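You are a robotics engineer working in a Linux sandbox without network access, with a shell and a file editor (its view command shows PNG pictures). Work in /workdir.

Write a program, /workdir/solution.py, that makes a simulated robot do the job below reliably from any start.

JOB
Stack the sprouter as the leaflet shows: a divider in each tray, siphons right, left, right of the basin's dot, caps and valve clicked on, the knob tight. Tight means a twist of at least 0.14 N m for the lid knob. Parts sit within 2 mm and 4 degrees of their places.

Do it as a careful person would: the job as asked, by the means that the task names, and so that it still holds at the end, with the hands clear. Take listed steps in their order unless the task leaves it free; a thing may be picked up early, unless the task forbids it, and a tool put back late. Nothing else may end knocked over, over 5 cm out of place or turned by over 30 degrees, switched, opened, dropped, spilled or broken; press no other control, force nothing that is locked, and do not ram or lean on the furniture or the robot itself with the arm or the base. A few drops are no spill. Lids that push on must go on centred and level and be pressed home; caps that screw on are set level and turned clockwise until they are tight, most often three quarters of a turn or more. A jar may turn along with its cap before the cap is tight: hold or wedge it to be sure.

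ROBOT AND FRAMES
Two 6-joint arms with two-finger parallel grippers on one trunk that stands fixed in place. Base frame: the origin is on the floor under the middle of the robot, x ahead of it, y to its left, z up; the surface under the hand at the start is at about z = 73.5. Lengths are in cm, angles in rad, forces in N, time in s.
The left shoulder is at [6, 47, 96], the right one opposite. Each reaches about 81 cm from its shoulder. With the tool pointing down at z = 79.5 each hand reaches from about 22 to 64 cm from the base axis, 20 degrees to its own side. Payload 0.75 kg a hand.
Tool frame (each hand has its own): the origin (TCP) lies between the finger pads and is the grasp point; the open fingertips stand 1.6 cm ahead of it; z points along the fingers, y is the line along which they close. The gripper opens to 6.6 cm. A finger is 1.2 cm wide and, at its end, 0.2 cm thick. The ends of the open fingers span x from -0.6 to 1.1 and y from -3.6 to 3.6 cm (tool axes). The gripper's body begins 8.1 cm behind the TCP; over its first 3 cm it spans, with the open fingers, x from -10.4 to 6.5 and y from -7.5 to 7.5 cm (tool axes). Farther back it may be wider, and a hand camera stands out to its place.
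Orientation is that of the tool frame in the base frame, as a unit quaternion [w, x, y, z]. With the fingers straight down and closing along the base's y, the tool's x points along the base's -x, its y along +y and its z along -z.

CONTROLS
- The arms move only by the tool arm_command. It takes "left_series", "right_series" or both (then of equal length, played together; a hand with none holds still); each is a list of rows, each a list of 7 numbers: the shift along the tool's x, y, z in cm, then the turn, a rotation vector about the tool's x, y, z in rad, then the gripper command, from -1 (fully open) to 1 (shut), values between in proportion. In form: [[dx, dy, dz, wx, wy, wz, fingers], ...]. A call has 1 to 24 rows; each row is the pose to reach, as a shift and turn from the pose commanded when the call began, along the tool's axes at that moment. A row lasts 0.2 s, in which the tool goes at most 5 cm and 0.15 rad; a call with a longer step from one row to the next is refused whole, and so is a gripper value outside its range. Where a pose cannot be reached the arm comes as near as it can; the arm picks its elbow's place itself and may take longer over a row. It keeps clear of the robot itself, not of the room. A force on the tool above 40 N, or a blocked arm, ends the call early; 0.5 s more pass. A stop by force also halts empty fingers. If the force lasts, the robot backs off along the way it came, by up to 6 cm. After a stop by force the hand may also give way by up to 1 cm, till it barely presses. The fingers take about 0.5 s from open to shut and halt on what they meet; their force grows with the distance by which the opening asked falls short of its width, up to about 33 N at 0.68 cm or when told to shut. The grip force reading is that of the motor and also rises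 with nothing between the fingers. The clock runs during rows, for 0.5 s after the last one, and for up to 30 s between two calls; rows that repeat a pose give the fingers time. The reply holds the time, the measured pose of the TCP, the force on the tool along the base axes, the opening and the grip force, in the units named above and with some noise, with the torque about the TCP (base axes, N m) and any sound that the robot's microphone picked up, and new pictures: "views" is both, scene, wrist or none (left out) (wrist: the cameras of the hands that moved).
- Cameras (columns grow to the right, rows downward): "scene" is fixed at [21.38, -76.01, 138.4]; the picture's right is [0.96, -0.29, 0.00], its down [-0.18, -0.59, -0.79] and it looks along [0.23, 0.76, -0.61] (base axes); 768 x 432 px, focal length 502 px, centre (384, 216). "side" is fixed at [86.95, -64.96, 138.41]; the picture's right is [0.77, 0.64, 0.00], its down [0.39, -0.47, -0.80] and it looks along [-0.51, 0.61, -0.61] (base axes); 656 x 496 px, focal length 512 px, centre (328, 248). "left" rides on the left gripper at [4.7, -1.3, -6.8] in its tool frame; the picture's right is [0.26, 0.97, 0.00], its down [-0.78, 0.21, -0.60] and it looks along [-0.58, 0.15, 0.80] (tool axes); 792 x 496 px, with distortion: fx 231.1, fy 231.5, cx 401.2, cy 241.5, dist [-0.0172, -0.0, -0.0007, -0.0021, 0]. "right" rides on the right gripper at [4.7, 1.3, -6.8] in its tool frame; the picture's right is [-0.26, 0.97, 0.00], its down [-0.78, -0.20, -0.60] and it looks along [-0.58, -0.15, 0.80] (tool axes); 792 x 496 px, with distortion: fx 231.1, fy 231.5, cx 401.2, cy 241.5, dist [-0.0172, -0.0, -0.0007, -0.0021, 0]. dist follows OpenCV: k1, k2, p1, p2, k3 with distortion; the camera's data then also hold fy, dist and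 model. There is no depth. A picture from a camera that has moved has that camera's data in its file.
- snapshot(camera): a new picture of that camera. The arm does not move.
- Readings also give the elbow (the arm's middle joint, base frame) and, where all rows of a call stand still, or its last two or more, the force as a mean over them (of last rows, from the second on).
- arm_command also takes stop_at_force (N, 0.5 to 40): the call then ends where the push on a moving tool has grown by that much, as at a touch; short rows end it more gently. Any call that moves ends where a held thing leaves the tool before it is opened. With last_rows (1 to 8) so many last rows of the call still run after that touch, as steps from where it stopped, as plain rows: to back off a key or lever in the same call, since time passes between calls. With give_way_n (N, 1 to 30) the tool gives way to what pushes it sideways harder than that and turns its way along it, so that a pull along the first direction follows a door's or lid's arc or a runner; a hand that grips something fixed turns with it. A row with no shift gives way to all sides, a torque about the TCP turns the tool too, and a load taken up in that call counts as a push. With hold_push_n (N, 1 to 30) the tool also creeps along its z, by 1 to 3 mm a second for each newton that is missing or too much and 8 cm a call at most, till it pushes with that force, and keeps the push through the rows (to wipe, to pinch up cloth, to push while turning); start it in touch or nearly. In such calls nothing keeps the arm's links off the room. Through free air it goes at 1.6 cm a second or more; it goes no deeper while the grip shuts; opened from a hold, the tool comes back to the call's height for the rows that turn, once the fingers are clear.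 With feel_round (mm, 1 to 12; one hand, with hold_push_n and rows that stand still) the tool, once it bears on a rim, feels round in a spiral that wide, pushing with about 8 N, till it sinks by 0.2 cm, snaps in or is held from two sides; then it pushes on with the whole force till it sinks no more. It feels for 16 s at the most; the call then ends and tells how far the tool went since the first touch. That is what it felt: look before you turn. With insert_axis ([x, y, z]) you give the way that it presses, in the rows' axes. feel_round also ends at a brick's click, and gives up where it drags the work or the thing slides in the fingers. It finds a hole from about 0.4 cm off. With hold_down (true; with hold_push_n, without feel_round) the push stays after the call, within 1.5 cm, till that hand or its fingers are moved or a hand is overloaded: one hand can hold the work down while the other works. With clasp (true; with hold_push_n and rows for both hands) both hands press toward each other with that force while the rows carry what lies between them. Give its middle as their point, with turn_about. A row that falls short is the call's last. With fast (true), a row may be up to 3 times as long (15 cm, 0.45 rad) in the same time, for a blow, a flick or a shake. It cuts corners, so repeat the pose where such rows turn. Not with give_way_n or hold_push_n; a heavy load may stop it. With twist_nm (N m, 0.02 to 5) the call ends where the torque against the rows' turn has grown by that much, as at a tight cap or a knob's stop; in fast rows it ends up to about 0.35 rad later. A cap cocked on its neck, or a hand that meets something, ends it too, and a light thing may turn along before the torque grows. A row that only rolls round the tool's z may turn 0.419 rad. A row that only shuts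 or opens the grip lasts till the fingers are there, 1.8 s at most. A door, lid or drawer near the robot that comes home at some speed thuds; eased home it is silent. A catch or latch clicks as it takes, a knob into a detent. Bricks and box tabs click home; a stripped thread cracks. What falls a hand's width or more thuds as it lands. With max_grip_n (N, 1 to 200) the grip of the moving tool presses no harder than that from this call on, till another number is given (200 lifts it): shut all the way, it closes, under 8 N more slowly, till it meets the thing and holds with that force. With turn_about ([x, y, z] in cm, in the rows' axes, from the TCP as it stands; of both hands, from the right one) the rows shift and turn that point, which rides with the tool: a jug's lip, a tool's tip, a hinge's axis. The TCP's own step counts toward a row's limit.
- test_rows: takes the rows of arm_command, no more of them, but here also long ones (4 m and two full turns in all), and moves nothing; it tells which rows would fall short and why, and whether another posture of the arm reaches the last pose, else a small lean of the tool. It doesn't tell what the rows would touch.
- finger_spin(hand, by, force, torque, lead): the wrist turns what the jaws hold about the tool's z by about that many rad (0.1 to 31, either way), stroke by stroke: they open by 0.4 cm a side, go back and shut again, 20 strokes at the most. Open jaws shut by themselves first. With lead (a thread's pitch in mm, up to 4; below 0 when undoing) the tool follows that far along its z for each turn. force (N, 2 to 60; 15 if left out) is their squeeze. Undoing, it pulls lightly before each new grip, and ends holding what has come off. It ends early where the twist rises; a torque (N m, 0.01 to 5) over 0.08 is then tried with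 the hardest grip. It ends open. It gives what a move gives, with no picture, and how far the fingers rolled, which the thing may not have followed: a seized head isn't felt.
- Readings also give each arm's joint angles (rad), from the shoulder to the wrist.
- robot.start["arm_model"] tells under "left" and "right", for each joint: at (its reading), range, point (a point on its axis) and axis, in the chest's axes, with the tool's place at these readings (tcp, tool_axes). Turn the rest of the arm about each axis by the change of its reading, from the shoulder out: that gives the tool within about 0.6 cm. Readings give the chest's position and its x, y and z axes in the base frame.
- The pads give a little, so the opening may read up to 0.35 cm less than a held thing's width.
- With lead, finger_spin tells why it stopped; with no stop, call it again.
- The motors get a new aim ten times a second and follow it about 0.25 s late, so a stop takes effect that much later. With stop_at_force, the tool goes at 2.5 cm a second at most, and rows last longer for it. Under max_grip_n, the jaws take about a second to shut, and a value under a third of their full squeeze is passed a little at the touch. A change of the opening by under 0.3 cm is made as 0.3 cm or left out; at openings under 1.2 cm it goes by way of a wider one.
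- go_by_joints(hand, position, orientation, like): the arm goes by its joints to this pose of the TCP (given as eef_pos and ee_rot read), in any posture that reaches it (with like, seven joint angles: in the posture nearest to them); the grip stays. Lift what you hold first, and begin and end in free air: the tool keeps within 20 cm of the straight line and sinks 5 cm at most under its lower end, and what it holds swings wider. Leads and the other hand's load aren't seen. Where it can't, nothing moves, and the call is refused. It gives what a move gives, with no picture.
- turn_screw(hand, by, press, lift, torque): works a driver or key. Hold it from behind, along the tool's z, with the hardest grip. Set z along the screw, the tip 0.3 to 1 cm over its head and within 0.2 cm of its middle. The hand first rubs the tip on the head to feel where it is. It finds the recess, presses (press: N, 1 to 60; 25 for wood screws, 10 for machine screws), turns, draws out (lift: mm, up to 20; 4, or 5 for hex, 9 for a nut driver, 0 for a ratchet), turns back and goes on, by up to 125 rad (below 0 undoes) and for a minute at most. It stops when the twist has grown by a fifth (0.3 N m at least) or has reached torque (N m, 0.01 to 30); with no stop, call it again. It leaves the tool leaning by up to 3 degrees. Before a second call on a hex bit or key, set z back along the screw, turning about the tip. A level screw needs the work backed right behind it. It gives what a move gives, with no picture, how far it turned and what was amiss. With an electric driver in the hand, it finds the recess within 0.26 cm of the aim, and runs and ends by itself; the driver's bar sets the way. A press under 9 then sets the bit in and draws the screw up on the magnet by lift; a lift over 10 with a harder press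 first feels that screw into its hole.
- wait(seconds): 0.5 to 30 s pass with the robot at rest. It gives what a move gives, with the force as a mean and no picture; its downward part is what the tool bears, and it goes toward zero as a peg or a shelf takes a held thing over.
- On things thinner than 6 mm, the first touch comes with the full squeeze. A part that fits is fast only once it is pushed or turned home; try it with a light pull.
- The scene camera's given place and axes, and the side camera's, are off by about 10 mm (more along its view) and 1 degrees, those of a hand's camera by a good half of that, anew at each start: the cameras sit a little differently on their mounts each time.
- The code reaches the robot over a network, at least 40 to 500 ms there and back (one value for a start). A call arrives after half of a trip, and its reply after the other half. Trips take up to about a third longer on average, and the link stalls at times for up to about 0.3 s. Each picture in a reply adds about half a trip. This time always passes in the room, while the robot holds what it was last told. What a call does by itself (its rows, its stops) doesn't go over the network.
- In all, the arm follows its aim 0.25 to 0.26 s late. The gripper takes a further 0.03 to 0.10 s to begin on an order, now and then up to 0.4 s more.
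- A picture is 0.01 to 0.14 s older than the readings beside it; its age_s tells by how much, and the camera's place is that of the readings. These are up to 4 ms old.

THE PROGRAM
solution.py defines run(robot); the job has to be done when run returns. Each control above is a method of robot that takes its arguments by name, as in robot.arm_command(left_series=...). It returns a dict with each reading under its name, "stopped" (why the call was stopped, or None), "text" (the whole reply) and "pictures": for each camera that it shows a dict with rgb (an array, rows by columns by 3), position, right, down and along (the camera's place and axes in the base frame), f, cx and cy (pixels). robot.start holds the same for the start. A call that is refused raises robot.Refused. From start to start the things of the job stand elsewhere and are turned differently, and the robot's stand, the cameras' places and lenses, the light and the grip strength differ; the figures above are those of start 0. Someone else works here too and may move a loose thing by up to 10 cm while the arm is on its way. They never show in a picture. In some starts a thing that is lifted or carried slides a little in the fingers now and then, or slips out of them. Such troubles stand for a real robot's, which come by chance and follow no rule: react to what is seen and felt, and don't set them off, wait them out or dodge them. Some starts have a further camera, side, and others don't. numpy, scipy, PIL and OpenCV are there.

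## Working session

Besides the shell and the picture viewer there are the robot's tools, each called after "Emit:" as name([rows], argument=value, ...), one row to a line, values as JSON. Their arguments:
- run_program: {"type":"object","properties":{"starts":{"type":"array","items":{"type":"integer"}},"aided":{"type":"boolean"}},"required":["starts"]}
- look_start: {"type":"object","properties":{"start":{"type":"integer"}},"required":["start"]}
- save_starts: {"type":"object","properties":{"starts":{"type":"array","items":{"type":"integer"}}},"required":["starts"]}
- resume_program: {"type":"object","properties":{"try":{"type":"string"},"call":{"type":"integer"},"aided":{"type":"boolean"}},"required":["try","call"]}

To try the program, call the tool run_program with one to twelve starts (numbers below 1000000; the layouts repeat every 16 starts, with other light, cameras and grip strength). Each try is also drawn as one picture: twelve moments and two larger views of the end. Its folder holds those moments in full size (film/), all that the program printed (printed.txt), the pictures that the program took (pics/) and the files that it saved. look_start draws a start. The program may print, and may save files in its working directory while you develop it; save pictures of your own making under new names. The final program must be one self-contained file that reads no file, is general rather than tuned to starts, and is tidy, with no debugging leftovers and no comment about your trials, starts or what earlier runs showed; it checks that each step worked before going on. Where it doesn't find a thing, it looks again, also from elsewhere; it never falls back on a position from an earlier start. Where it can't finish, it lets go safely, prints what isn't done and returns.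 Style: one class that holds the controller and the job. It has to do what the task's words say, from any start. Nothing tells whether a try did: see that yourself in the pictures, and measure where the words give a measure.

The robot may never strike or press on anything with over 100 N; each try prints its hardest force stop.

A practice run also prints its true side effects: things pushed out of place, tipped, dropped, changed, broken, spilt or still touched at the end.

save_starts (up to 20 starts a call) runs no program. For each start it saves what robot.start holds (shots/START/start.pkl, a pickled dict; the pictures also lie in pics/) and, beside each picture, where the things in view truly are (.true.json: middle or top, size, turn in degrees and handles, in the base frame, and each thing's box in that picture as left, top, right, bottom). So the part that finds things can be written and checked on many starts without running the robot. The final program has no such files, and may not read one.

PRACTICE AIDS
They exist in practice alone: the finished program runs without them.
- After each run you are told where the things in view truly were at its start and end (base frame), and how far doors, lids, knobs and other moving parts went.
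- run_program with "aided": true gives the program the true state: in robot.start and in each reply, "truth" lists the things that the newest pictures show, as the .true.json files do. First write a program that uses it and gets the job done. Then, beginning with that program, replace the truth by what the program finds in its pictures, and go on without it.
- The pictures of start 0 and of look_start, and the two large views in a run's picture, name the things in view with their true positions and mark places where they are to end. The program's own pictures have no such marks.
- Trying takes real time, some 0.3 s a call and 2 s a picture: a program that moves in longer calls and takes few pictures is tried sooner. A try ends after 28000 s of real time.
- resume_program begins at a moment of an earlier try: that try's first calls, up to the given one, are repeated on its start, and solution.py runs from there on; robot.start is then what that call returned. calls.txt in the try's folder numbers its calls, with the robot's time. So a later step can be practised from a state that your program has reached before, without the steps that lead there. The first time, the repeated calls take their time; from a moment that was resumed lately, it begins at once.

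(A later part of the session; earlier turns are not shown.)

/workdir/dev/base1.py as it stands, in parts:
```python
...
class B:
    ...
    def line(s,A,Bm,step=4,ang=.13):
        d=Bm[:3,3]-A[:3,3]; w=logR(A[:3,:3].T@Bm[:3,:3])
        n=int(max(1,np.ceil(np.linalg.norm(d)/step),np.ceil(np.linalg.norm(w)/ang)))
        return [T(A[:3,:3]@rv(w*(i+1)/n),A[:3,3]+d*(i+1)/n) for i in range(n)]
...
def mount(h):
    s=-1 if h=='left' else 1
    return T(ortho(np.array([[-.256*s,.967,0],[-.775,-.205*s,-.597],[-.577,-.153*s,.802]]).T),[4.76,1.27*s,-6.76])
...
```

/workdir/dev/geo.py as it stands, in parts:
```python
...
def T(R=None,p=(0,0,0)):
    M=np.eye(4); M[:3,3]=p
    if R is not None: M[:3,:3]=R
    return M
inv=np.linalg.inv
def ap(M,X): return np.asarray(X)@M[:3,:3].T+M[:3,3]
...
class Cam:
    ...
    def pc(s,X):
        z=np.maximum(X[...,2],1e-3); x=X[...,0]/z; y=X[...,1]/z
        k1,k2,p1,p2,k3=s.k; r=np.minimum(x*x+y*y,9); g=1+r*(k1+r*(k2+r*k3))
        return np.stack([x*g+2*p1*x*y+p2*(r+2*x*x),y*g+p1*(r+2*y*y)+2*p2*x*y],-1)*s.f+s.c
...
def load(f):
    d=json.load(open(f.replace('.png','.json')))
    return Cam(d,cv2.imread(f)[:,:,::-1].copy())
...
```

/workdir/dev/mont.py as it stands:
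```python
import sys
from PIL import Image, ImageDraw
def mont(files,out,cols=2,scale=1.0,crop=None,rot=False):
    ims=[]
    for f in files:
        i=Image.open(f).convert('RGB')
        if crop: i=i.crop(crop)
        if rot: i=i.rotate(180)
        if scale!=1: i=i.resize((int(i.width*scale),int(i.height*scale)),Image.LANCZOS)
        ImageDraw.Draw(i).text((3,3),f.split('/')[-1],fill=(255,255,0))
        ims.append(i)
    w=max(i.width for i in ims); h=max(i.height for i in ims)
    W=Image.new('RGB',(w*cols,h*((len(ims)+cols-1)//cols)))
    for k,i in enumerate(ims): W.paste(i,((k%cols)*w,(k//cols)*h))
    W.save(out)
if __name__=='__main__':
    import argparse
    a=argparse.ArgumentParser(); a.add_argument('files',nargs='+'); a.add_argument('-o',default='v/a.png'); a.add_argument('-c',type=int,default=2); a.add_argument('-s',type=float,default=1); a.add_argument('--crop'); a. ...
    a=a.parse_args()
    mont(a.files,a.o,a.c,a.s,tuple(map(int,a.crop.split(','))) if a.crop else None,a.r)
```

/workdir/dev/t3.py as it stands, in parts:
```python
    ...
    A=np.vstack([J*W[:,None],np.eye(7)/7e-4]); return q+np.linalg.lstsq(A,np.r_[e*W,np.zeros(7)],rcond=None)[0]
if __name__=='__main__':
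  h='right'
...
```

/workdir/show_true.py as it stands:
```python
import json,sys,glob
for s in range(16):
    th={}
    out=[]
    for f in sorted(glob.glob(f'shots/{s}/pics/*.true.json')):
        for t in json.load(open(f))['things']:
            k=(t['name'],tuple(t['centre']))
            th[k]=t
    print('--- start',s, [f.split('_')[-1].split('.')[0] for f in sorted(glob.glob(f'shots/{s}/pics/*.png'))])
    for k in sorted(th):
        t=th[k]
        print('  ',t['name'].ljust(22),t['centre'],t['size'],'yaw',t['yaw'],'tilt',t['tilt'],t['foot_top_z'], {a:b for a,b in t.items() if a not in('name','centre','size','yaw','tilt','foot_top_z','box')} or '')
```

```bash
cd /workdir; python3 show_true.py | head -150
```

```text
--- start 0 ['left', 'right', 'scene', 'side']
   drip valve             [29.5, -20.7, 74.5] [2.0, 2.0, 2.8] yaw 15.0 tilt 90 [73.5, 75.5] 
   lid knob               [35.3, -27.6, 75.9] [3.2, 3.2, 2.8] yaw 51.0 tilt 0 [74.5, 77.3] 
   seed tray              [35.9, 29.8, 76.3] [11.6, 11.6, 3.6] yaw -94.0 tilt 0 [74.5, 78.1] 
   seed tray              [35.9, 51.3, 76.2] [11.6, 11.6, 3.6] yaw 57.0 tilt 8 [73.4, 79.1] 
   seed tray              [50.8, 28.7, 76.3] [11.6, 11.6, 3.6] yaw -94.0 tilt 0 [74.5, 78.1] 
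   siphon cap             [39.6, -21.3, 75.3] [1.6, 1.6, 2.0] yaw 9.0 tilt 90 [74.5, 76.1] 
   siphon cap             [41.2, -29.6, 75.5] [1.6, 1.6, 2.0] yaw -94.0 tilt 0 [74.5, 76.5] 
   siphon cap             [41.6, -24.6, 75.5] [1.6, 1.6, 2.0] yaw -94.0 tilt 0 [74.5, 76.5] 
   sprouter basin         [49.9, 3.4, 75.5] [12.6, 12.6, 4.0] yaw -93.0 tilt 0 [73.5, 77.5] 
   sprouter lid           [34.9, 0.1, 75.1] [11.6, 11.6, 3.3] yaw 86.0 tilt 0 [73.5, 76.8] 
   sprouter parts board   [43.9, 36.5, 74.0] [27.0, 30.0, 1.0] yaw -94.0 tilt 0 [73.5, 74.5] 
   sprouter parts board   [45.7, -29.9, 74.4] [27.0, 30.0, 1.8] yaw -94.0 tilt 0 [73.5, 75.3] 
   tray divider           [51.4, -40.8, 75.6] [0.3, 10.9, 2.2] yaw -94.0 tilt 0 [74.5, 76.7] 
   tray divider           [51.7, -37.3, 75.6] [0.3, 10.9, 2.2] yaw -94.0 tilt 0 [74.5, 76.7] 
   tray divider           [51.9, -33.9, 75.6] [0.3, 10.9, 2.2] yaw -94.0 tilt 0 [74.5, 76.7] 
   water tank             [52.0, 43.2, 76.8] [11.6, 11.6, 4.6] yaw -94.0 tilt 0 [74.5, 79.1] 
--- start 1 ['left', 'right', 'scene', 'side']
   drip valve             [32.1, -11.7, 75.5] [2.0, 2.0, 2.8] yaw 146.0 tilt 90 [74.5, 76.5] 
   lid knob               [34.2, -17.0, 75.9] [3.2, 3.2, 2.8] yaw -3.0 tilt 0 [74.5, 77.3] 
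   seed tray              [38.4, 51.4, 76.3] [11.6, 11.6, 3.6] yaw 87.0 tilt 0 [74.5, 78.1] 
   seed tray              [40.3, 35.4, 76.3] [11.6, 11.6, 3.6] yaw -86.0 tilt 0 [74.5, 78.1] 
   seed tray              [55.2, 36.5, 76.3] [11.6, 11.6, 3.6] yaw -86.0 tilt 0 [74.5, 78.1] 
   siphon cap             [39.7, -16.7, 75.5] [1.6, 1.6, 2.0] yaw -92.0 tilt 0 [74.5, 76.5] 
   siphon cap             [39.8, -11.7, 75.5] [1.6, 1.6, 2.0] yaw -92.0 tilt 0 [74.5, 76.5] 
   siphon cap             [40.0, -6.7, 75.5] [1.6, 1.6, 2.0] yaw -92.0 tilt 0 [74.5, 76.5] 
   sprouter basin         [49.1, 14.9, 75.5] [12.6, 12.6, 4.0] yaw -78.0 tilt 0 [73.5, 77.5] 
   sprouter lid           [49.7, -9.7, 76.1] [11.6, 11.6, 3.3] yaw -72.0 tilt 0 [74.5, 77.8] 
   sprouter parts board   [44.2, -16.9, 74.4] [27.0, 30.0, 1.8] yaw -92.0 tilt 0 [73.5, 75.3] 
   sprouter parts board   [47.2, 43.2, 74.0] [27.0, 30.0, 1.0] yaw -86.0 tilt 0 [73.5, 74.5] 
   tray divider           [50.4, -27.5, 75.6] [0.3, 10.9, 2.2] yaw -92.0 tilt 0 [74.5, 76.7] 
   tray divider           [50.5, -24.0, 75.6] [0.3, 10.9, 2.2] yaw -92.0 tilt 0 [74.5, 76.7] 
   tray divider           [50.6, -20.5, 75.6] [0.3, 10.9, 2.2] yaw -92.0 tilt 0 [74.5, 76.7] 
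   water tank             [56.2, 58.8, 76.6] [11.6, 11.6, 4.6] yaw 123.0 tilt 7 [73.4, 79.9] 
--- start 2 ['left', 'right', 'scene', 'side']
   drip valve             [31.1, -29.3, 74.5] [2.0, 2.0, 2.8] yaw -159.0 tilt 90 [73.1, 75.9] 
   lid knob               [35.3, -39.8, 75.9] [3.2, 3.2, 2.8] yaw 40.0 tilt 0 [74.5, 77.3] 
   seed tray              [38.4, 45.7, 76.1] [11.6, 11.6, 3.6] yaw 48.0 tilt 6 [73.4, 78.8] 
   seed tray              [42.7, 23.2, 76.3] [11.6, 11.6, 3.6] yaw -87.0 tilt 0 [74.5, 78.1] 
   seed tray              [57.6, 24.1, 76.3] [11.6, 11.6, 3.6] yaw -87.0 tilt 0 [74.5, 78.1] 
   siphon cap             [45.1, -32.8, 75.5] [1.6, 1.6, 2.0] yaw -91.0 tilt 0 [74.5, 76.5] 
   siphon cap             [45.2, -27.8, 75.5] [1.6, 1.6, 2.0] yaw -91.0 tilt 0 [74.5, 76.5] 
   siphon cap             [45.2, -22.8, 75.5] [1.6, 1.6, 2.0] yaw -91.0 tilt 0 [74.5, 76.5] 
   sprouter basin         [51.8, -0.3, 75.5] [12.6, 12.6, 4.0] yaw -100.0 tilt 0 [73.5, 77.5] 
   sprouter lid           [56.1, -16.0, 75.8] [11.6, 11.6, 3.3] yaw 179.0 tilt 7 [73.4, 78.1] 
   sprouter parts board   [49.6, -32.8, 74.4] [27.0, 30.0, 1.8] yaw -91.0 tilt 0 [73.5, 75.3] 
   sprouter parts board   [49.7, 30.9, 74.0] [27.0, 30.0, 1.0] yaw -87.0 tilt 0 [73.5, 74.5] 
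   tray divider           [56.0, -43.4, 75.6] [0.3, 10.9, 2.2] yaw -91.0 tilt 0 [74.5, 76.7] 
   tray divider           [56.0, -39.9, 75.6] [0.3, 10.9, 2.2] yaw -91.0 tilt 0 [74.5, 76.7] 
   tray divider           [56.1, -36.4, 75.6] [0.3, 10.9, 2.2] yaw -91.0 tilt 0 [74.5, 76.7] 
   water tank             [56.8, 38.7, 76.8] [11.6, 11.6, 4.6] yaw -87.0 tilt 0 [74.5, 79.1] 
--- start 3 ['left', 'right', 'scene', 'side']
   drip valve             [31.2, -29.8, 75.5] [2.0, 2.0, 2.8] yaw -154.0 tilt 90 [74.5, 76.5] 
   lid knob               [35.9, -42.5, 75.9] [3.2, 3.2, 2.8] yaw -66.0 tilt 0 [74.5, 77.3] 
   seed tray              [38.8, 34.7, 76.3] [11.6, 11.6, 3.6] yaw 93.0 tilt 0 [74.5, 78.1] 
   seed tray              [41.6, 18.9, 76.3] [11.6, 11.6, 3.6] yaw -81.0 tilt 0 [74.5, 78.1] 
   seed tray              [56.4, 21.3, 76.3] [11.6, 11.6, 3.6] yaw -81.0 tilt 0 [74.5, 78.1] 
   siphon cap             [39.5, -33.9, 75.3] [1.6, 1.6, 2.0] yaw -139.0 tilt 90 [74.5, 76.1] 
   siphon cap             [41.2, -24.4, 75.5] [1.6, 1.6, 2.0] yaw -85.0 tilt 0 [74.5, 76.5] 
   siphon cap             [41.7, -29.4, 75.5] [1.6, 1.6, 2.0] yaw -85.0 tilt 0 [74.5, 76.5] 
   sprouter basin         [48.7, -5.6, 75.5] [12.6, 12.6, 4.0] yaw -106.0 tilt 0 [73.5, 77.5] 
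   sprouter lid           [57.9, -28.3, 76.1] [11.6, 11.6, 3.3] yaw -83.0 tilt 0 [74.5, 77.8] 
   sprouter parts board   [46.6, -34.0, 74.4] [27.0, 30.0, 1.8] yaw -85.0 tilt 0 [73.5, 75.3] 
   sprouter parts board   [47.8, 27.3, 74.0] [27.0, 30.0, 1.0] yaw -81.0 tilt 0 [73.5, 74.5] 
   tray divider           [53.4, -36.9, 75.6] [0.3, 10.9, 2.2] yaw -85.0 tilt 0 [74.5, 76.7] 
   tray divider           [53.7, -40.4, 75.6] [0.3, 10.9, 2.2] yaw -85.0 tilt 0 [74.5, 76.7] 
   tray divider           [54.0, -43.9, 75.6] [0.3, 10.9, 2.2] yaw -85.0 tilt 0 [74.5, 76.7] 
   water tank             [54.6, 43.5, 76.6] [11.6, 11.6, 4.6] yaw -113.0 tilt 7 [73.4, 79.9] 
--- start 4 ['left', 'right', 'scene', 'side']
   drip valve             [37.7, -13.2, 75.5] [2.0, 2.0, 2.8] yaw -173.0 tilt 90 [74.5, 76.5] 
   lid knob               [37.0, -25.6, 75.9] [3.2, 3.2, 2.8] yaw 166.0 tilt 0 [74.5, 77.3] 
   seed tray              [34.9, 47.2, 76.1] [11.6, 11.6, 3.6] yaw 5.0 tilt 9 [73.4, 78.8] 
   seed tray              [40.3, 25.3, 76.3] [11.6, 11.6, 3.6] yaw -86.0 tilt 0 [74.5, 78.1] 
   seed tray              [55.2, 26.3, 76.3] [11.6, 11.6, 3.6] yaw -86.0 tilt 0 [74.5, 78.1] 
   siphon cap             [41.3, -26.1, 75.5] [1.6, 1.6, 2.0] yaw -94.0 tilt 0 [74.5, 76.5] 
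   siphon cap             [41.7, -21.2, 75.5] [1.6, 1.6, 2.0] yaw -94.0 tilt 0 [74.5, 76.5] 
   siphon cap             [42.1, -16.2, 75.5] [1.6, 1.6, 2.0] yaw -94.0 tilt 0 [74.5, 76.5] 
   sprouter basin         [46.1, 2.2, 75.5] [12.6, 12.6, 4.0] yaw -79.0 tilt 0 [73.5, 77.5] 
   sprouter lid           [50.4, -21.3, 76.1] [11.6, 11.6, 3.3] yaw -178.0 tilt 0 [74.5, 77.8] 
   sprouter parts board   [45.8, -26.5, 74.4] [27.0, 30.0, 1.8] yaw -94.0 tilt 0 [73.5, 75.3] 
   sprouter parts board   [47.3, 33.1, 74.0] [27.0, 30.0, 1.0] yaw -86.0 tilt 0 [73.5, 74.5] 
   tray divider           [51.5, -37.4, 75.6] [0.3, 10.9, 2.2] yaw -94.0 tilt 0 [74.5, 76.7] 
   tray divider           [51.8, -33.9, 75.6] [0.3, 10.9, 2.2] yaw -94.0 tilt 0 [74.5, 76.7] 
   tray divider           [52.0, -30.5, 75.6] [0.3, 10.9, 2.2] yaw -94.0 tilt 0 [74.5, 76.7] 
   water tank             [55.3, 44.5, 76.8] [11.6, 11.6, 4.6] yaw 30.0 tilt 0 [74.5, 79.1] 
--- start 5 ['left', 'right', 'scene', 'side']
   drip valve             [35.1, -29.8, 75.9] [2.0, 2.0, 2.8] yaw -87.0 tilt 0 [74.5, 77.3] 
   lid knob               [34.0, -43.8, 75.9] [3.2, 3.2, 2.8] yaw 47.0 tilt 0 [74.5, 77.3] 
   seed tray              [36.5, 42.9, 76.1] [11.6, 11.6, 3.6] yaw -17.0 tilt 7 [73.4, 78.7] 
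   seed tray              [36.9, 19.9, 76.3] [11.6, 11.6, 3.6] yaw -94.0 tilt 0 [74.5, 78.1] 
   seed tray              [51.9, 18.8, 76.3] [11.6, 11.6, 3.6] yaw -94.0 tilt 0 [74.5, 78.1] 
   siphon cap             [37.0, -26.2, 75.3] [1.6, 1.6, 2.0] yaw -145.0 tilt 90 [74.5, 76.1] 
   siphon cap             [40.1, -30.9, 75.3] [1.6, 1.6, 2.0] yaw 11.0 tilt 90 [74.5, 76.1] 
   siphon cap             [41.5, -37.0, 75.5] [1.6, 1.6, 2.0] yaw -87.0 tilt 0 [74.5, 76.5] 
   sprouter basin         [47.7, -7.5, 75.5] [12.6, 12.6, 4.0] yaw -89.0 tilt 0 [73.5, 77.5] 
   sprouter lid           [51.9, -23.4, 76.1] [11.6, 11.6, 3.3] yaw -148.0 tilt 0 [74.5, 77.8] 
   sprouter parts board   [45.0, 26.6, 74.0] [27.0, 30.0, 1.0] yaw -94.0 tilt 0 [73.5, 74.5] 
   sprouter parts board   [46.0, -36.8, 74.4] [27.0, 30.0, 1.8] yaw -87.0 tilt 0 [73.5, 75.3] 
   tray divider           [52.6, -40.0, 75.6] [0.3, 10.9, 2.2] yaw -87.0 tilt 0 [74.5, 76.7] 
   tray divider           [52.8, -43.5, 75.6] [0.3, 10.9, 2.2] yaw -87.0 tilt 0 [74.5, 76.7] 
   tray divider           [53.0, -47.0, 75.6] [0.3, 10.9, 2.2] yaw -87.0 tilt 0 [74.5, 76.7] 
   water tank             [56.8, 38.6, 76.8] [11.6, 11.6, 4.6] yaw -77.0 tilt 0 [74.5, 79.1] 
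--- start 6 ['left', 'right', 'scene', 'side']
   drip valve             [34.4, -31.5, 74.5] [2.0, 2.0, 2.8] yaw 173.0 tilt 90 [73.3, 75.7] 
   lid knob               [41.5, -33.9, 75.9] [3.2, 3.2, 2.8] yaw 83.0 tilt 0 [74.5, 77.3] 
   seed tray              [41.7, 39.9, 76.3] [11.6, 11.6, 3.6] yaw -55.0 tilt 0 [74.5, 78.1] 
   seed tray              [42.2, 22.6, 76.3] [11.6, 11.6, 3.6] yaw -91.0 tilt 0 [74.5, 78.1] 
   seed tray              [57.2, 22.4, 76.3] [11.6, 11.6, 3.6] yaw -91.0 tilt 0 [74.5, 78.1] 
   siphon cap             [44.0, -28.5, 75.3] [1.6, 1.6, 2.0] yaw 99.0 tilt 90 [74.5, 76.1] 
   siphon cap             [47.0, -34.7, 75.5] [1.6, 1.6, 2.0] yaw -90.0 tilt 0 [74.5, 76.5] 
   siphon cap             [47.0, -24.7, 75.5] [1.6, 1.6, 2.0] yaw -90.0 tilt 0 [74.5, 76.5] 
   sprouter basin         [50.7, -0.7, 75.5] [12.6, 12.6, 4.0] yaw -105.0 tilt 0 [73.5, 77.5] 
   sprouter lid           [59.7, -22.7, 76.1] [11.6, 11.6, 3.3] yaw -137.0 tilt 0 [74.5, 77.8] 
   sprouter parts board   [49.8, 29.8, 74.0] [27.0, 30.0, 1.0] yaw -91.0 tilt 0 [73.5, 74.5] 
   sprouter parts board   [51.5, -34.7, 74.4] [27.0, 30.0, 1.8] yaw -90.0 tilt 0 [73.5, 75.3] 
   tray divider           [58.0, -45.2, 75.6] [0.3, 10.9, 2.2] yaw -90.0 tilt 0 [74.5, 76.7] 
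   tray divider           [58.0, -41.7, 75.6] [0.3, 10.9, 2.2] yaw -90.0 tilt 0 [74.5, 76.7] 
   tray divider           [58.0, -38.2, 75.6] [0.3, 10.9, 2.2] yaw -90.0 tilt 0 [74.5, 76.7] 
   water tank             [61.9, 43.6, 76.7] [11.6, 11.6, 4.6] yaw 90.0 tilt 11 [73.4, 80.1] 
--- start 7 ['left', 'right', 'scene', 'side']
   drip valve             [32.6, -22.2, 75.5] [2.0, 2.0, 2.8] yaw -138.0 tilt 90 [74.5, 76.5] 
   lid knob               [32.9, -34.2, 75.9] [3.2, 3.2, 2.8] yaw -81.0 tilt 0 [74.5, 77.3] 
   seed tray              [35.7, 47.3, 76.1] [11.6, 11.6, 3.6] yaw 156.0 tilt 7 [73.4, 78.8] 
   seed tray              [37.7, 24.4, 76.3] [11.6, 11.6, 3.6] yaw -94.0 tilt 0 [74.5, 78.1] 
   seed tray              [52.7, 23.4, 76.3] [11.6, 11.6, 3.6] yaw -94.0 tilt 0 [74.5, 78.1] 
   siphon cap             [41.5, -27.0, 75.5] [1.6, 1.6, 2.0] yaw -90.0 tilt 0 [74.5, 76.5] 
   siphon cap             [41.5, -22.0, 75.5] [1.6, 1.6, 2.0] yaw -90.0 tilt 0 [74.5, 76.5] 
   siphon cap             [42.0, -35.2, 75.3] [1.6, 1.6, 2.0] yaw 13.0 tilt 90 [74.5, 76.1] 
   sprouter basin         [47.4, -1.1, 75.5] [12.6, 12.6, 4.0] yaw -90.0 tilt 0 [73.5, 77.5] 
   sprouter lid           [55.5, -17.1, 76.0] [11.6, 11.6, 3.3] yaw 135.0 tilt 7 [73.4, 78.6] 
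   sprouter parts board   [45.7, 31.2, 74.0] [27.0, 30.0, 1.0] yaw -94.0 tilt 0 [73.5, 74.5] 
   sprouter parts board   [46.0, -32.0, 74.4] [27.0, 30.0, 1.8] yaw -90.0 tilt 0 [73.5, 75.3] 
   tray divider           [52.5, -42.5, 75.6] [0.3, 10.9, 2.2] yaw -90.0 tilt 0 [74.5, 76.7] 
   tray divider           [52.5, -39.0, 75.6] [0.3, 10.9, 2.2] yaw -90.0 tilt 0 [74.5, 76.7] 
   tray divider           [52.5, -35.5, 75.6] [0.3, 10.9, 2.2] yaw -90.0 tilt 0 [74.5, 76.7] 
   water tank             [56.2, 45.1, 76.7] [11.6, 11.6, 4.6] yaw 141.0 tilt 7 [73.4, 80.0] 
--- start 8 ['left', 'right', 'scene', 'side']
   drip valve             [33.4, -15.8, 75.5] [2.0, 2.0, 2.8] yaw -151.0 tilt 90 [74.5, 76.5] 
   lid knob               [38.6, -19.4, 75.9] [3.2, 3.2, 2.8] yaw -112.0 tilt 0 [74.5, 77.3] 
   seed tray              [41.8, 45.6, 76.3] [11.6, 11.6, 3.6] yaw -77.0 tilt 0 [74.5, 78.1] 
   seed tray              [45.1, 31.4, 76.3] [11.6, 11.6, 3.6] yaw -77.0 tilt 0 [74.5, 78.1] 
   seed tray              [59.7, 34.9, 76.3] [11.6, 11.6, 3.6] yaw -77.0 tilt 0 [74.5, 78.1] 
   siphon cap             [43.8, -14.6, 75.5] [1.6, 1.6, 2.0] yaw -86.0 tilt 0 [74.5, 76.5] 
   siphon cap             [43.8, -6.8, 75.3] [1.6, 1.6, 2.0] yaw 5.0 tilt 90 [74.5, 76.1] 
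   siphon cap             [44.1, -19.6, 75.5] [1.6, 1.6, 2.0] yaw -86.0 tilt 0 [74.5, 76.5] 
   sprouter basin         [52.5, 8.9, 75.5] [12.6, 12.6, 4.0] yaw -92.0 tilt 0 [73.5, 77.5] 
   sprouter lid           [59.4, -7.0, 76.1] [11.6, 11.6, 3.3] yaw 110.0 tilt 0 [74.5, 77.8] 
   sprouter parts board   [48.6, -19.3, 74.4] [27.0, 30.0, 1.8] yaw -86.0 tilt 0 [73.5, 75.3] 
   sprouter parts board   [50.8, 40.3, 74.0] [27.0, 30.0, 1.0] yaw -77.0 tilt 0 [73.5, 74.5] 
   tray divider           [55.4, -22.4, 75.6] [0.3, 10.9, 2.2] yaw -86.0 tilt 0 [74.5, 76.7] Traceback (most recent call last):
  File "/workdir/show_true.py", line 12, in <module>
    print('  ',t['name'].ljust(22),t['centre'],t['size'],'yaw',t['yaw'],'tilt',t['tilt'],t['foot_top_z'], {a:b for a,b in t.items() if a not in('name','centre','size','yaw','tilt','foot_top_z','box')} or '')
    ~~~~~^^^^^^^^^^^^^^^^^^^^^^^^^^^^^^^^^^^^^^^^^^^^^^^^^^^^^^^^^^^^^^^^^^^^^^^^^^^^^^^^^^^^^^^^^^^^^^^^^^^^^^^^^^^^^^^^^^^^^^^^^^^^^^^^^^^^^^^^^^^^^^^^^^^^^^^^^^^^^^^^^^^^^^^^^^^^^^^^^^^^^^^^^^^^^^^^^^^^^^
BrokenPipeError: [Errno 32] Broken pipe
```

```bash
cd /workdir; python3 dev/mont.py runs/006_start12/pics/{010_left,010_right,004_left,007_left,021_left,022_left}.png -o v/a.png -c 2 -s 1
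```

```text
(no output)
```

View /workdir/v/a.png

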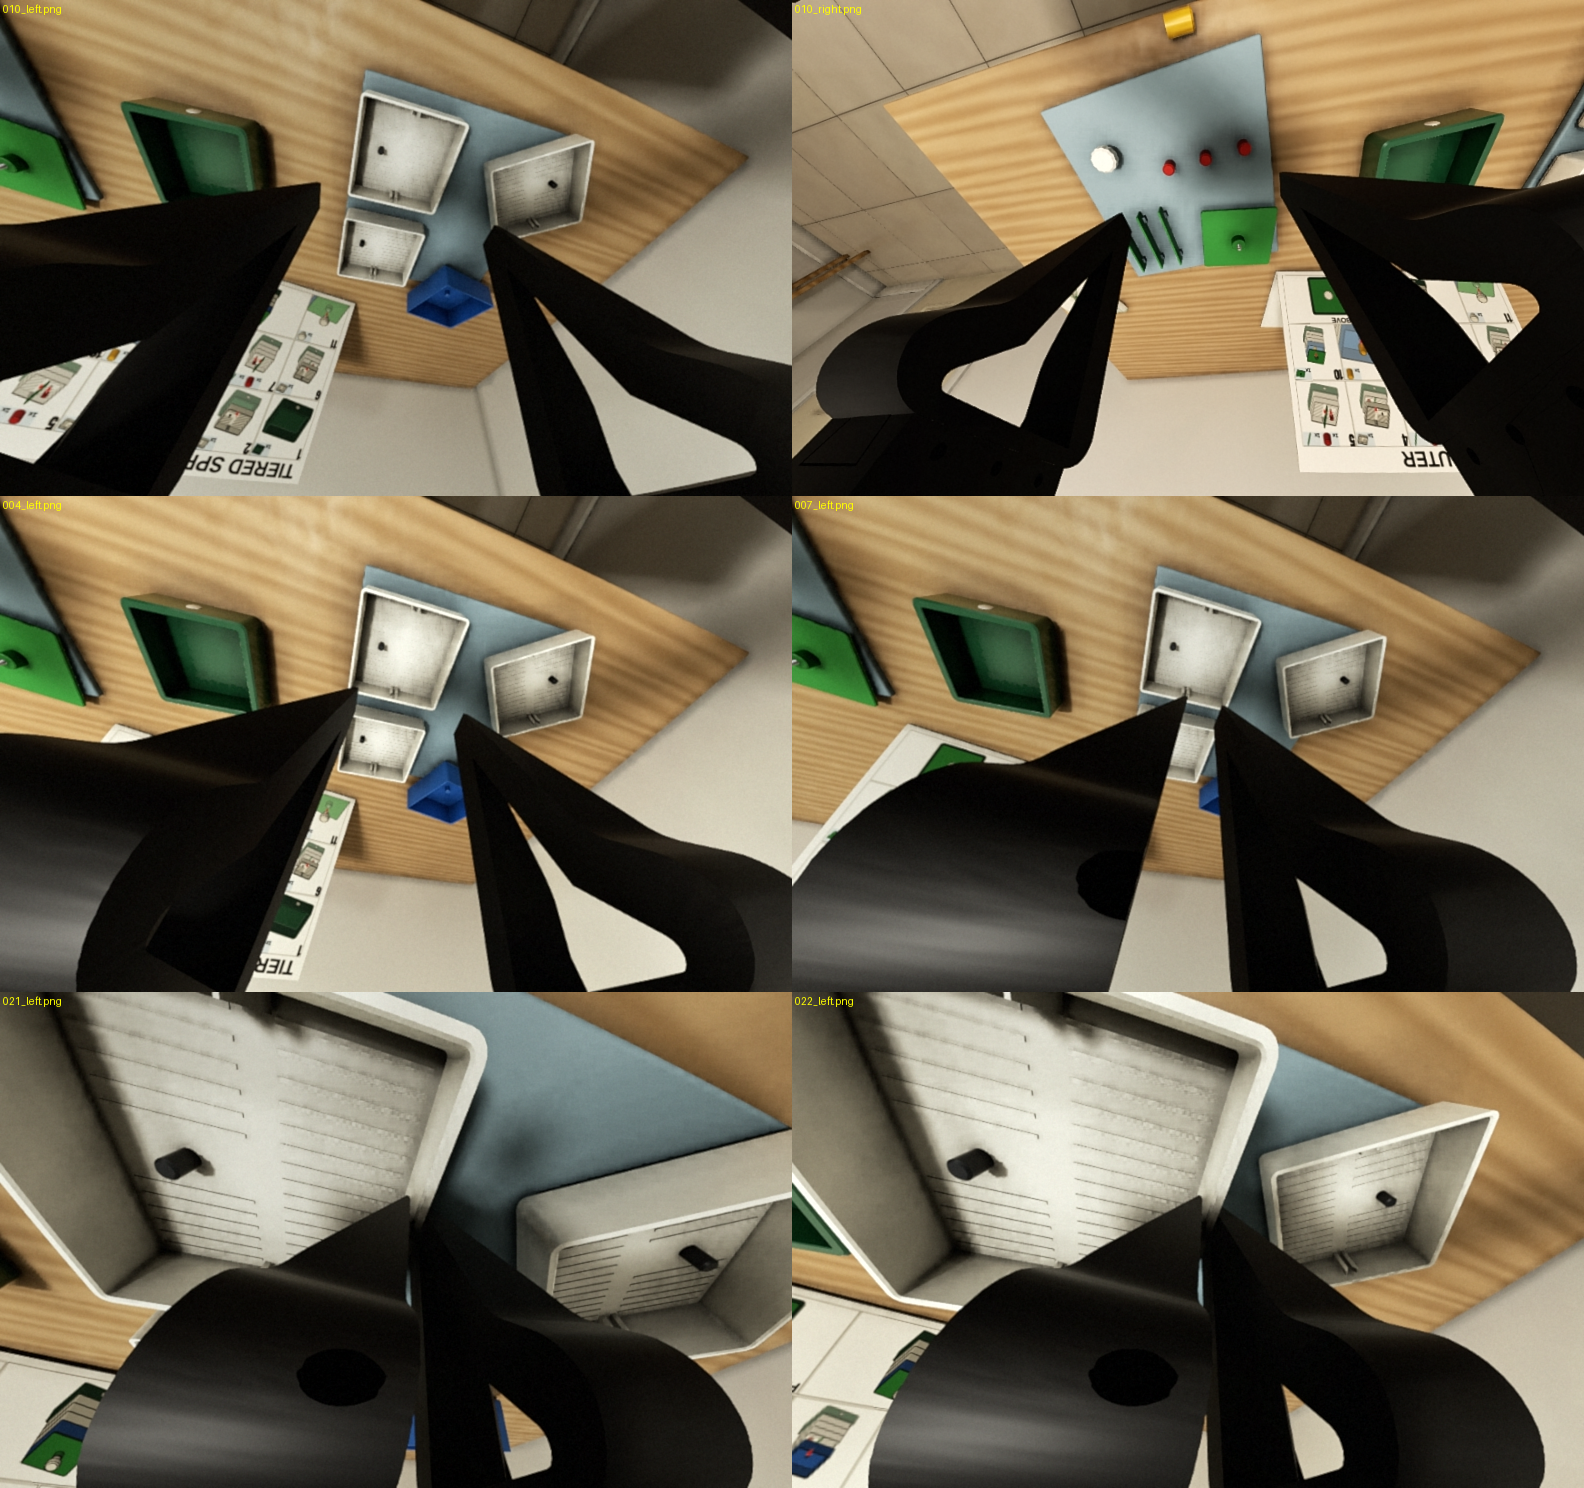

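```bash
cd /workdir; cat > dev/zoom.py <<'E'
import sys,cv2,numpy as np
def zoom(f,crop,s,gam=.45,grid=20):
    im=cv2.imread(f) if isinstance(f,str) else f[:,:,::-1]
    l,t,r,b=crop; im=((im[t:b,l:r]/255.)**gam*255).astype(np.uint8)
    im=cv2.resize(im,None,fx=s,fy=s,interpolation=cv2.INTER_CUBIC)
    if grid:
      for x in range((l//grid+1)*grid,r,grid):
        X=int((x-l+.5)*s); cv2.line(im,(X,0),(X,8),(0,255,255)); cv2.putText(im,str(x),(X-12,20),0,.35,(0,255,255))
        for y in range((t//grid+1)*grid,b,grid): cv2.circle(im,(X,int((y-t+.5)*s)),1,(0,255,255),-1)
      for y in range((t//grid+1)*grid,b,grid):
        Y=int((y-t+.5)*s); cv2.putText(im,str(y),(0,Y+4),0,.35,(0,255,255))
    return im
def tile(ims,c):
    h=max(i.shape[0] for i in ims); w=max(i.shape[1] for i in ims); r=-(-len(ims)//c)
    o=np.zeros((r*h,c*w,3),np.uint8)
    for k,i in enumerate(ims): o[k//c*h:k//c*h+i.shape[0],k%c*w:k%c*w+i.shape[1]]=i
    return o
if __name__=='__main__':
    crop=[int(x) for x in sys.argv[1].split(',')]; s=float(sys.argv[2]); c=int(sys.argv[3]); g=float(sys.argv[4])
    cv2.imwrite('v/a.png',tile([zoom(f,crop,s,g) for f in sys.argv[5:]],c))
E
python3 dev/zoom.py 270,150,530,290 3 2 .4 runs/006_start12/pics/{010_left,010_right,004_left,004_right,007_left,007_right}.png
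```

```text
(no output)
```

View /workdir/v/a.png

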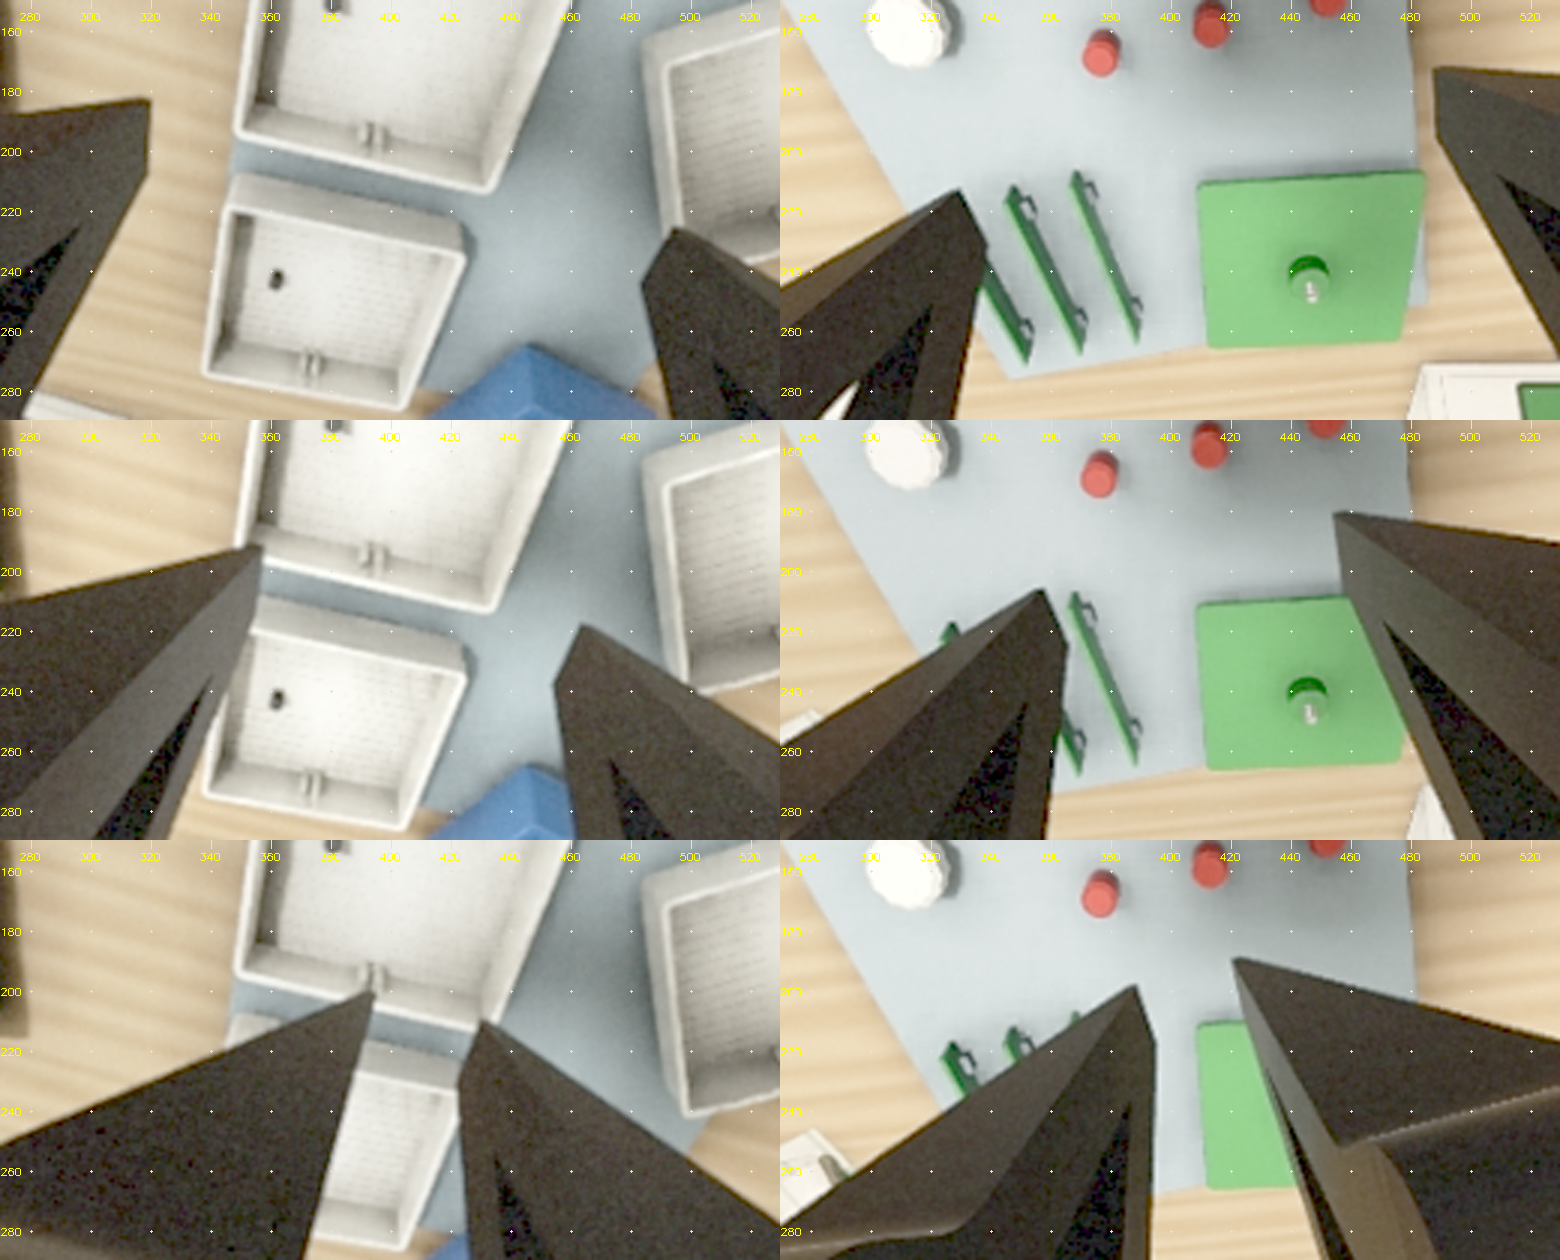

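```bash
cd /workdir; cat > dev/t7.py <<'E'
import sys; sys.path.insert(0,'dev')
from geo import *
exec(open('dev/base1.py').read())
from scipy.optimize import least_squares
cam=load('runs/006_start12/pics/010_left.png')
D={'left':{'A':[(-3.3,319.5,182.5),(3.3,494,225),(-1.99,357,191),(1.99,463.5,217.5),(-.66,394,199.5),(.66,430,209)],'B':[(-3.3,319,207),(3.3,483,243.5),(1.99,454,237),(.66,422,230)]},
'right':{'A':[(-3.3,329.5,212.5),(3.3,487.5,172),(-1.99,357.5,205.5),(1.99,455,180.5),(-.66,388,198),(.66,421,189)],'B':[(-3.3,339,231),(3.3,488,195),(-1.99,365.5,225),(-.66,395,218)]}}
for h in D:
  for k,d in D[h].items():
    d=np.array(d)
    f=lambda x:(cam.pc(ap(inv(mount(h)),x[:3]+np.c_[0*d[:,0],d[:,0]+x[3]*np.sign(d[:,0]),0*d[:,0]]))-d[:,1:]).ravel()
    r=least_squares(f,[0,0,1.6,0]); print(h,k,r.x,np.round(r.fun,1))
E
python3 dev/t7.py; cat runs/006_start12/pics/010_left.json; python3 dev/zoom.py 0,100,792,496 1 2 .4 shots/{0,1,2,3,4,5,6,7}/pics/000_left.png
```

```text
left A [1.022 0.141 0.835 0.037] [-0.2 -0.1  0.2 -0.6  0.2  0.4 -0.2 -0.5 -0.2  0.7  0.3 -0. ]
left B [0.083 0.158 0.789 0.004] [ 0.  -0.1  0.2  0.2 -0.4  0.   0.2 -0. ]
right A [0.801 0.361 1.982 0.051] [-0.4 -0.7  0.5  1.   0.1 -0.7 -0.6  0.7 -0.2 -0.6  0.5  0.2]
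right B [-0.181  0.348  1.94   0.022] [-0.4 -0.4  0.3  1.3  0.4 -0.7 -0.3 -0.3]
{"position": [31.18, 23.73, 105.91], "right": [-0.2559, 0.9665, 0.019], "down": [0.7879, 0.1972, 0.5834], "along": [0.5601, 0.1642, -0.812], "f": 231.1, "cx": 401.2, "cy": 241.5, "fy": 231.5, "dist": [-0.0172, -0.0, -0.0007, -0.0021, 0], "model": "radial", "age_s": 0.043}
```

View /workdir/v/a.png

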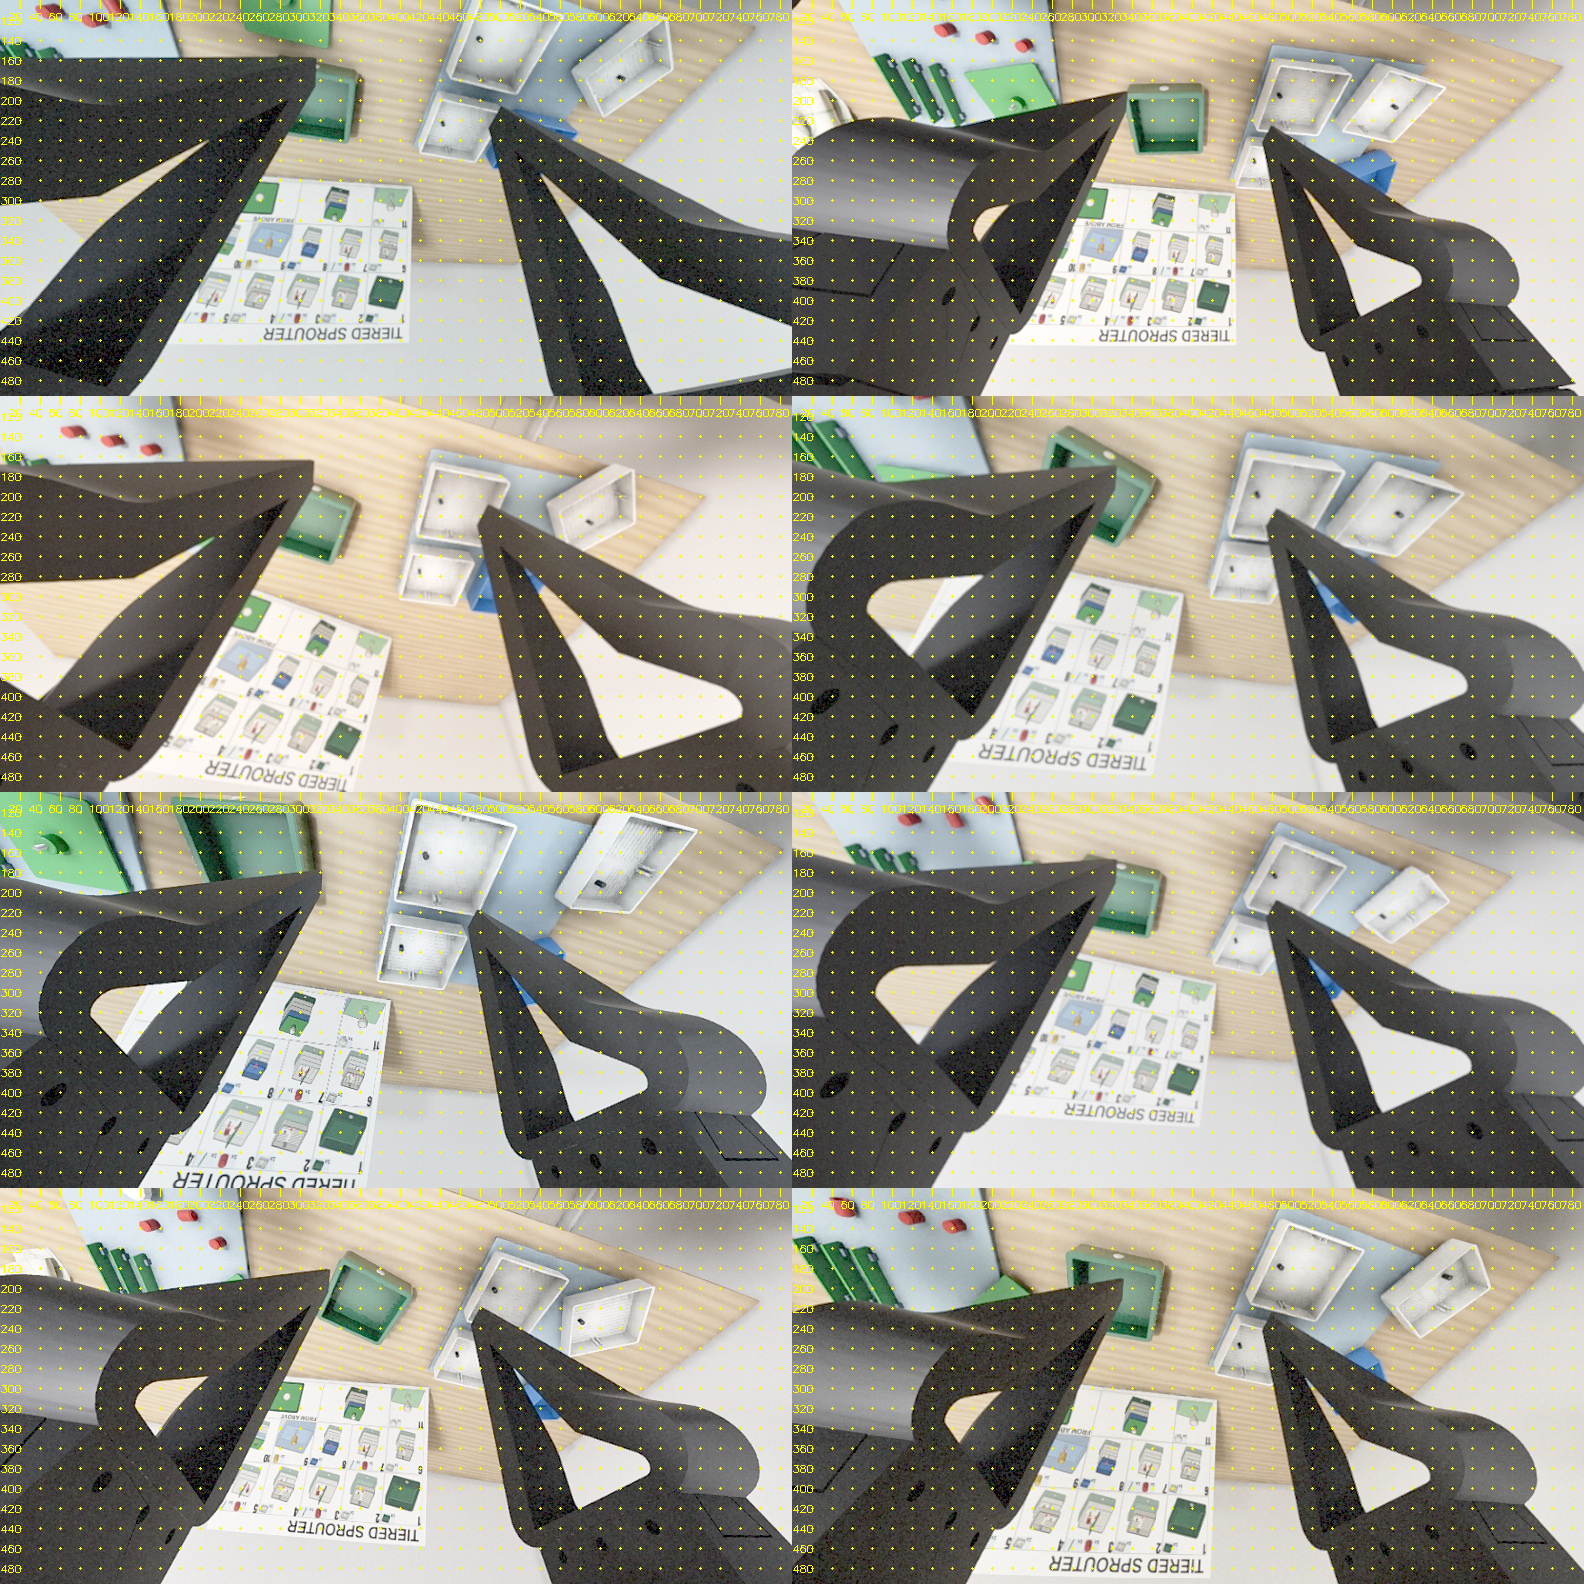

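```bash
cd /workdir; cat > dev/t6.py <<'E'
import sys,glob; sys.path.insert(0,'dev')
from geo import *
exec(open('dev/base1.py').read())
from scipy.optimize import least_squares
from scipy.sparse import lil_matrix
cam=load('runs/006_start12/pics/010_left.png')
off=np.array([1.022-.7,.141,.835-1.6])
X=T(None,-off)@mount('left')
def dirfit(P,obs):
    def f(x):
        r=[]
        for y,u,v in obs:
            a=np.array(P)+[0,y,0]; d=np.array([x[0],x[1]*np.sign(y),-1]); n=np.cross(a-X[:3,3],d); n/=np.linalg.norm(n)
            ray=X[:3,:3]@cam.ray([u,v])[0]; r.append(n@ray/np.linalg.norm(ray)*231)
        return r
    r=least_squares(f,[.3,.1]); return r.x,r.fun
print(dirfit([.7,.05,1.6],[(-3.3,271,187.5),(-1.99,271,210.5),(-.66,271,251),(.66,529,267)]))
print(dirfit([-.25,0,1.6],[(-3.3,271,288),(3.3,495,289),(1.99,461,289),(.66,426,289)]))
E
python3 dev/t6.py
```

```text
(array([0.28, 0.37]), array([-0.553, -1.758,  0.32 , -1.389]))
(array([-0.361,  0.129]), array([ 0.996, -0.901,  1.119,  1.074]))
```

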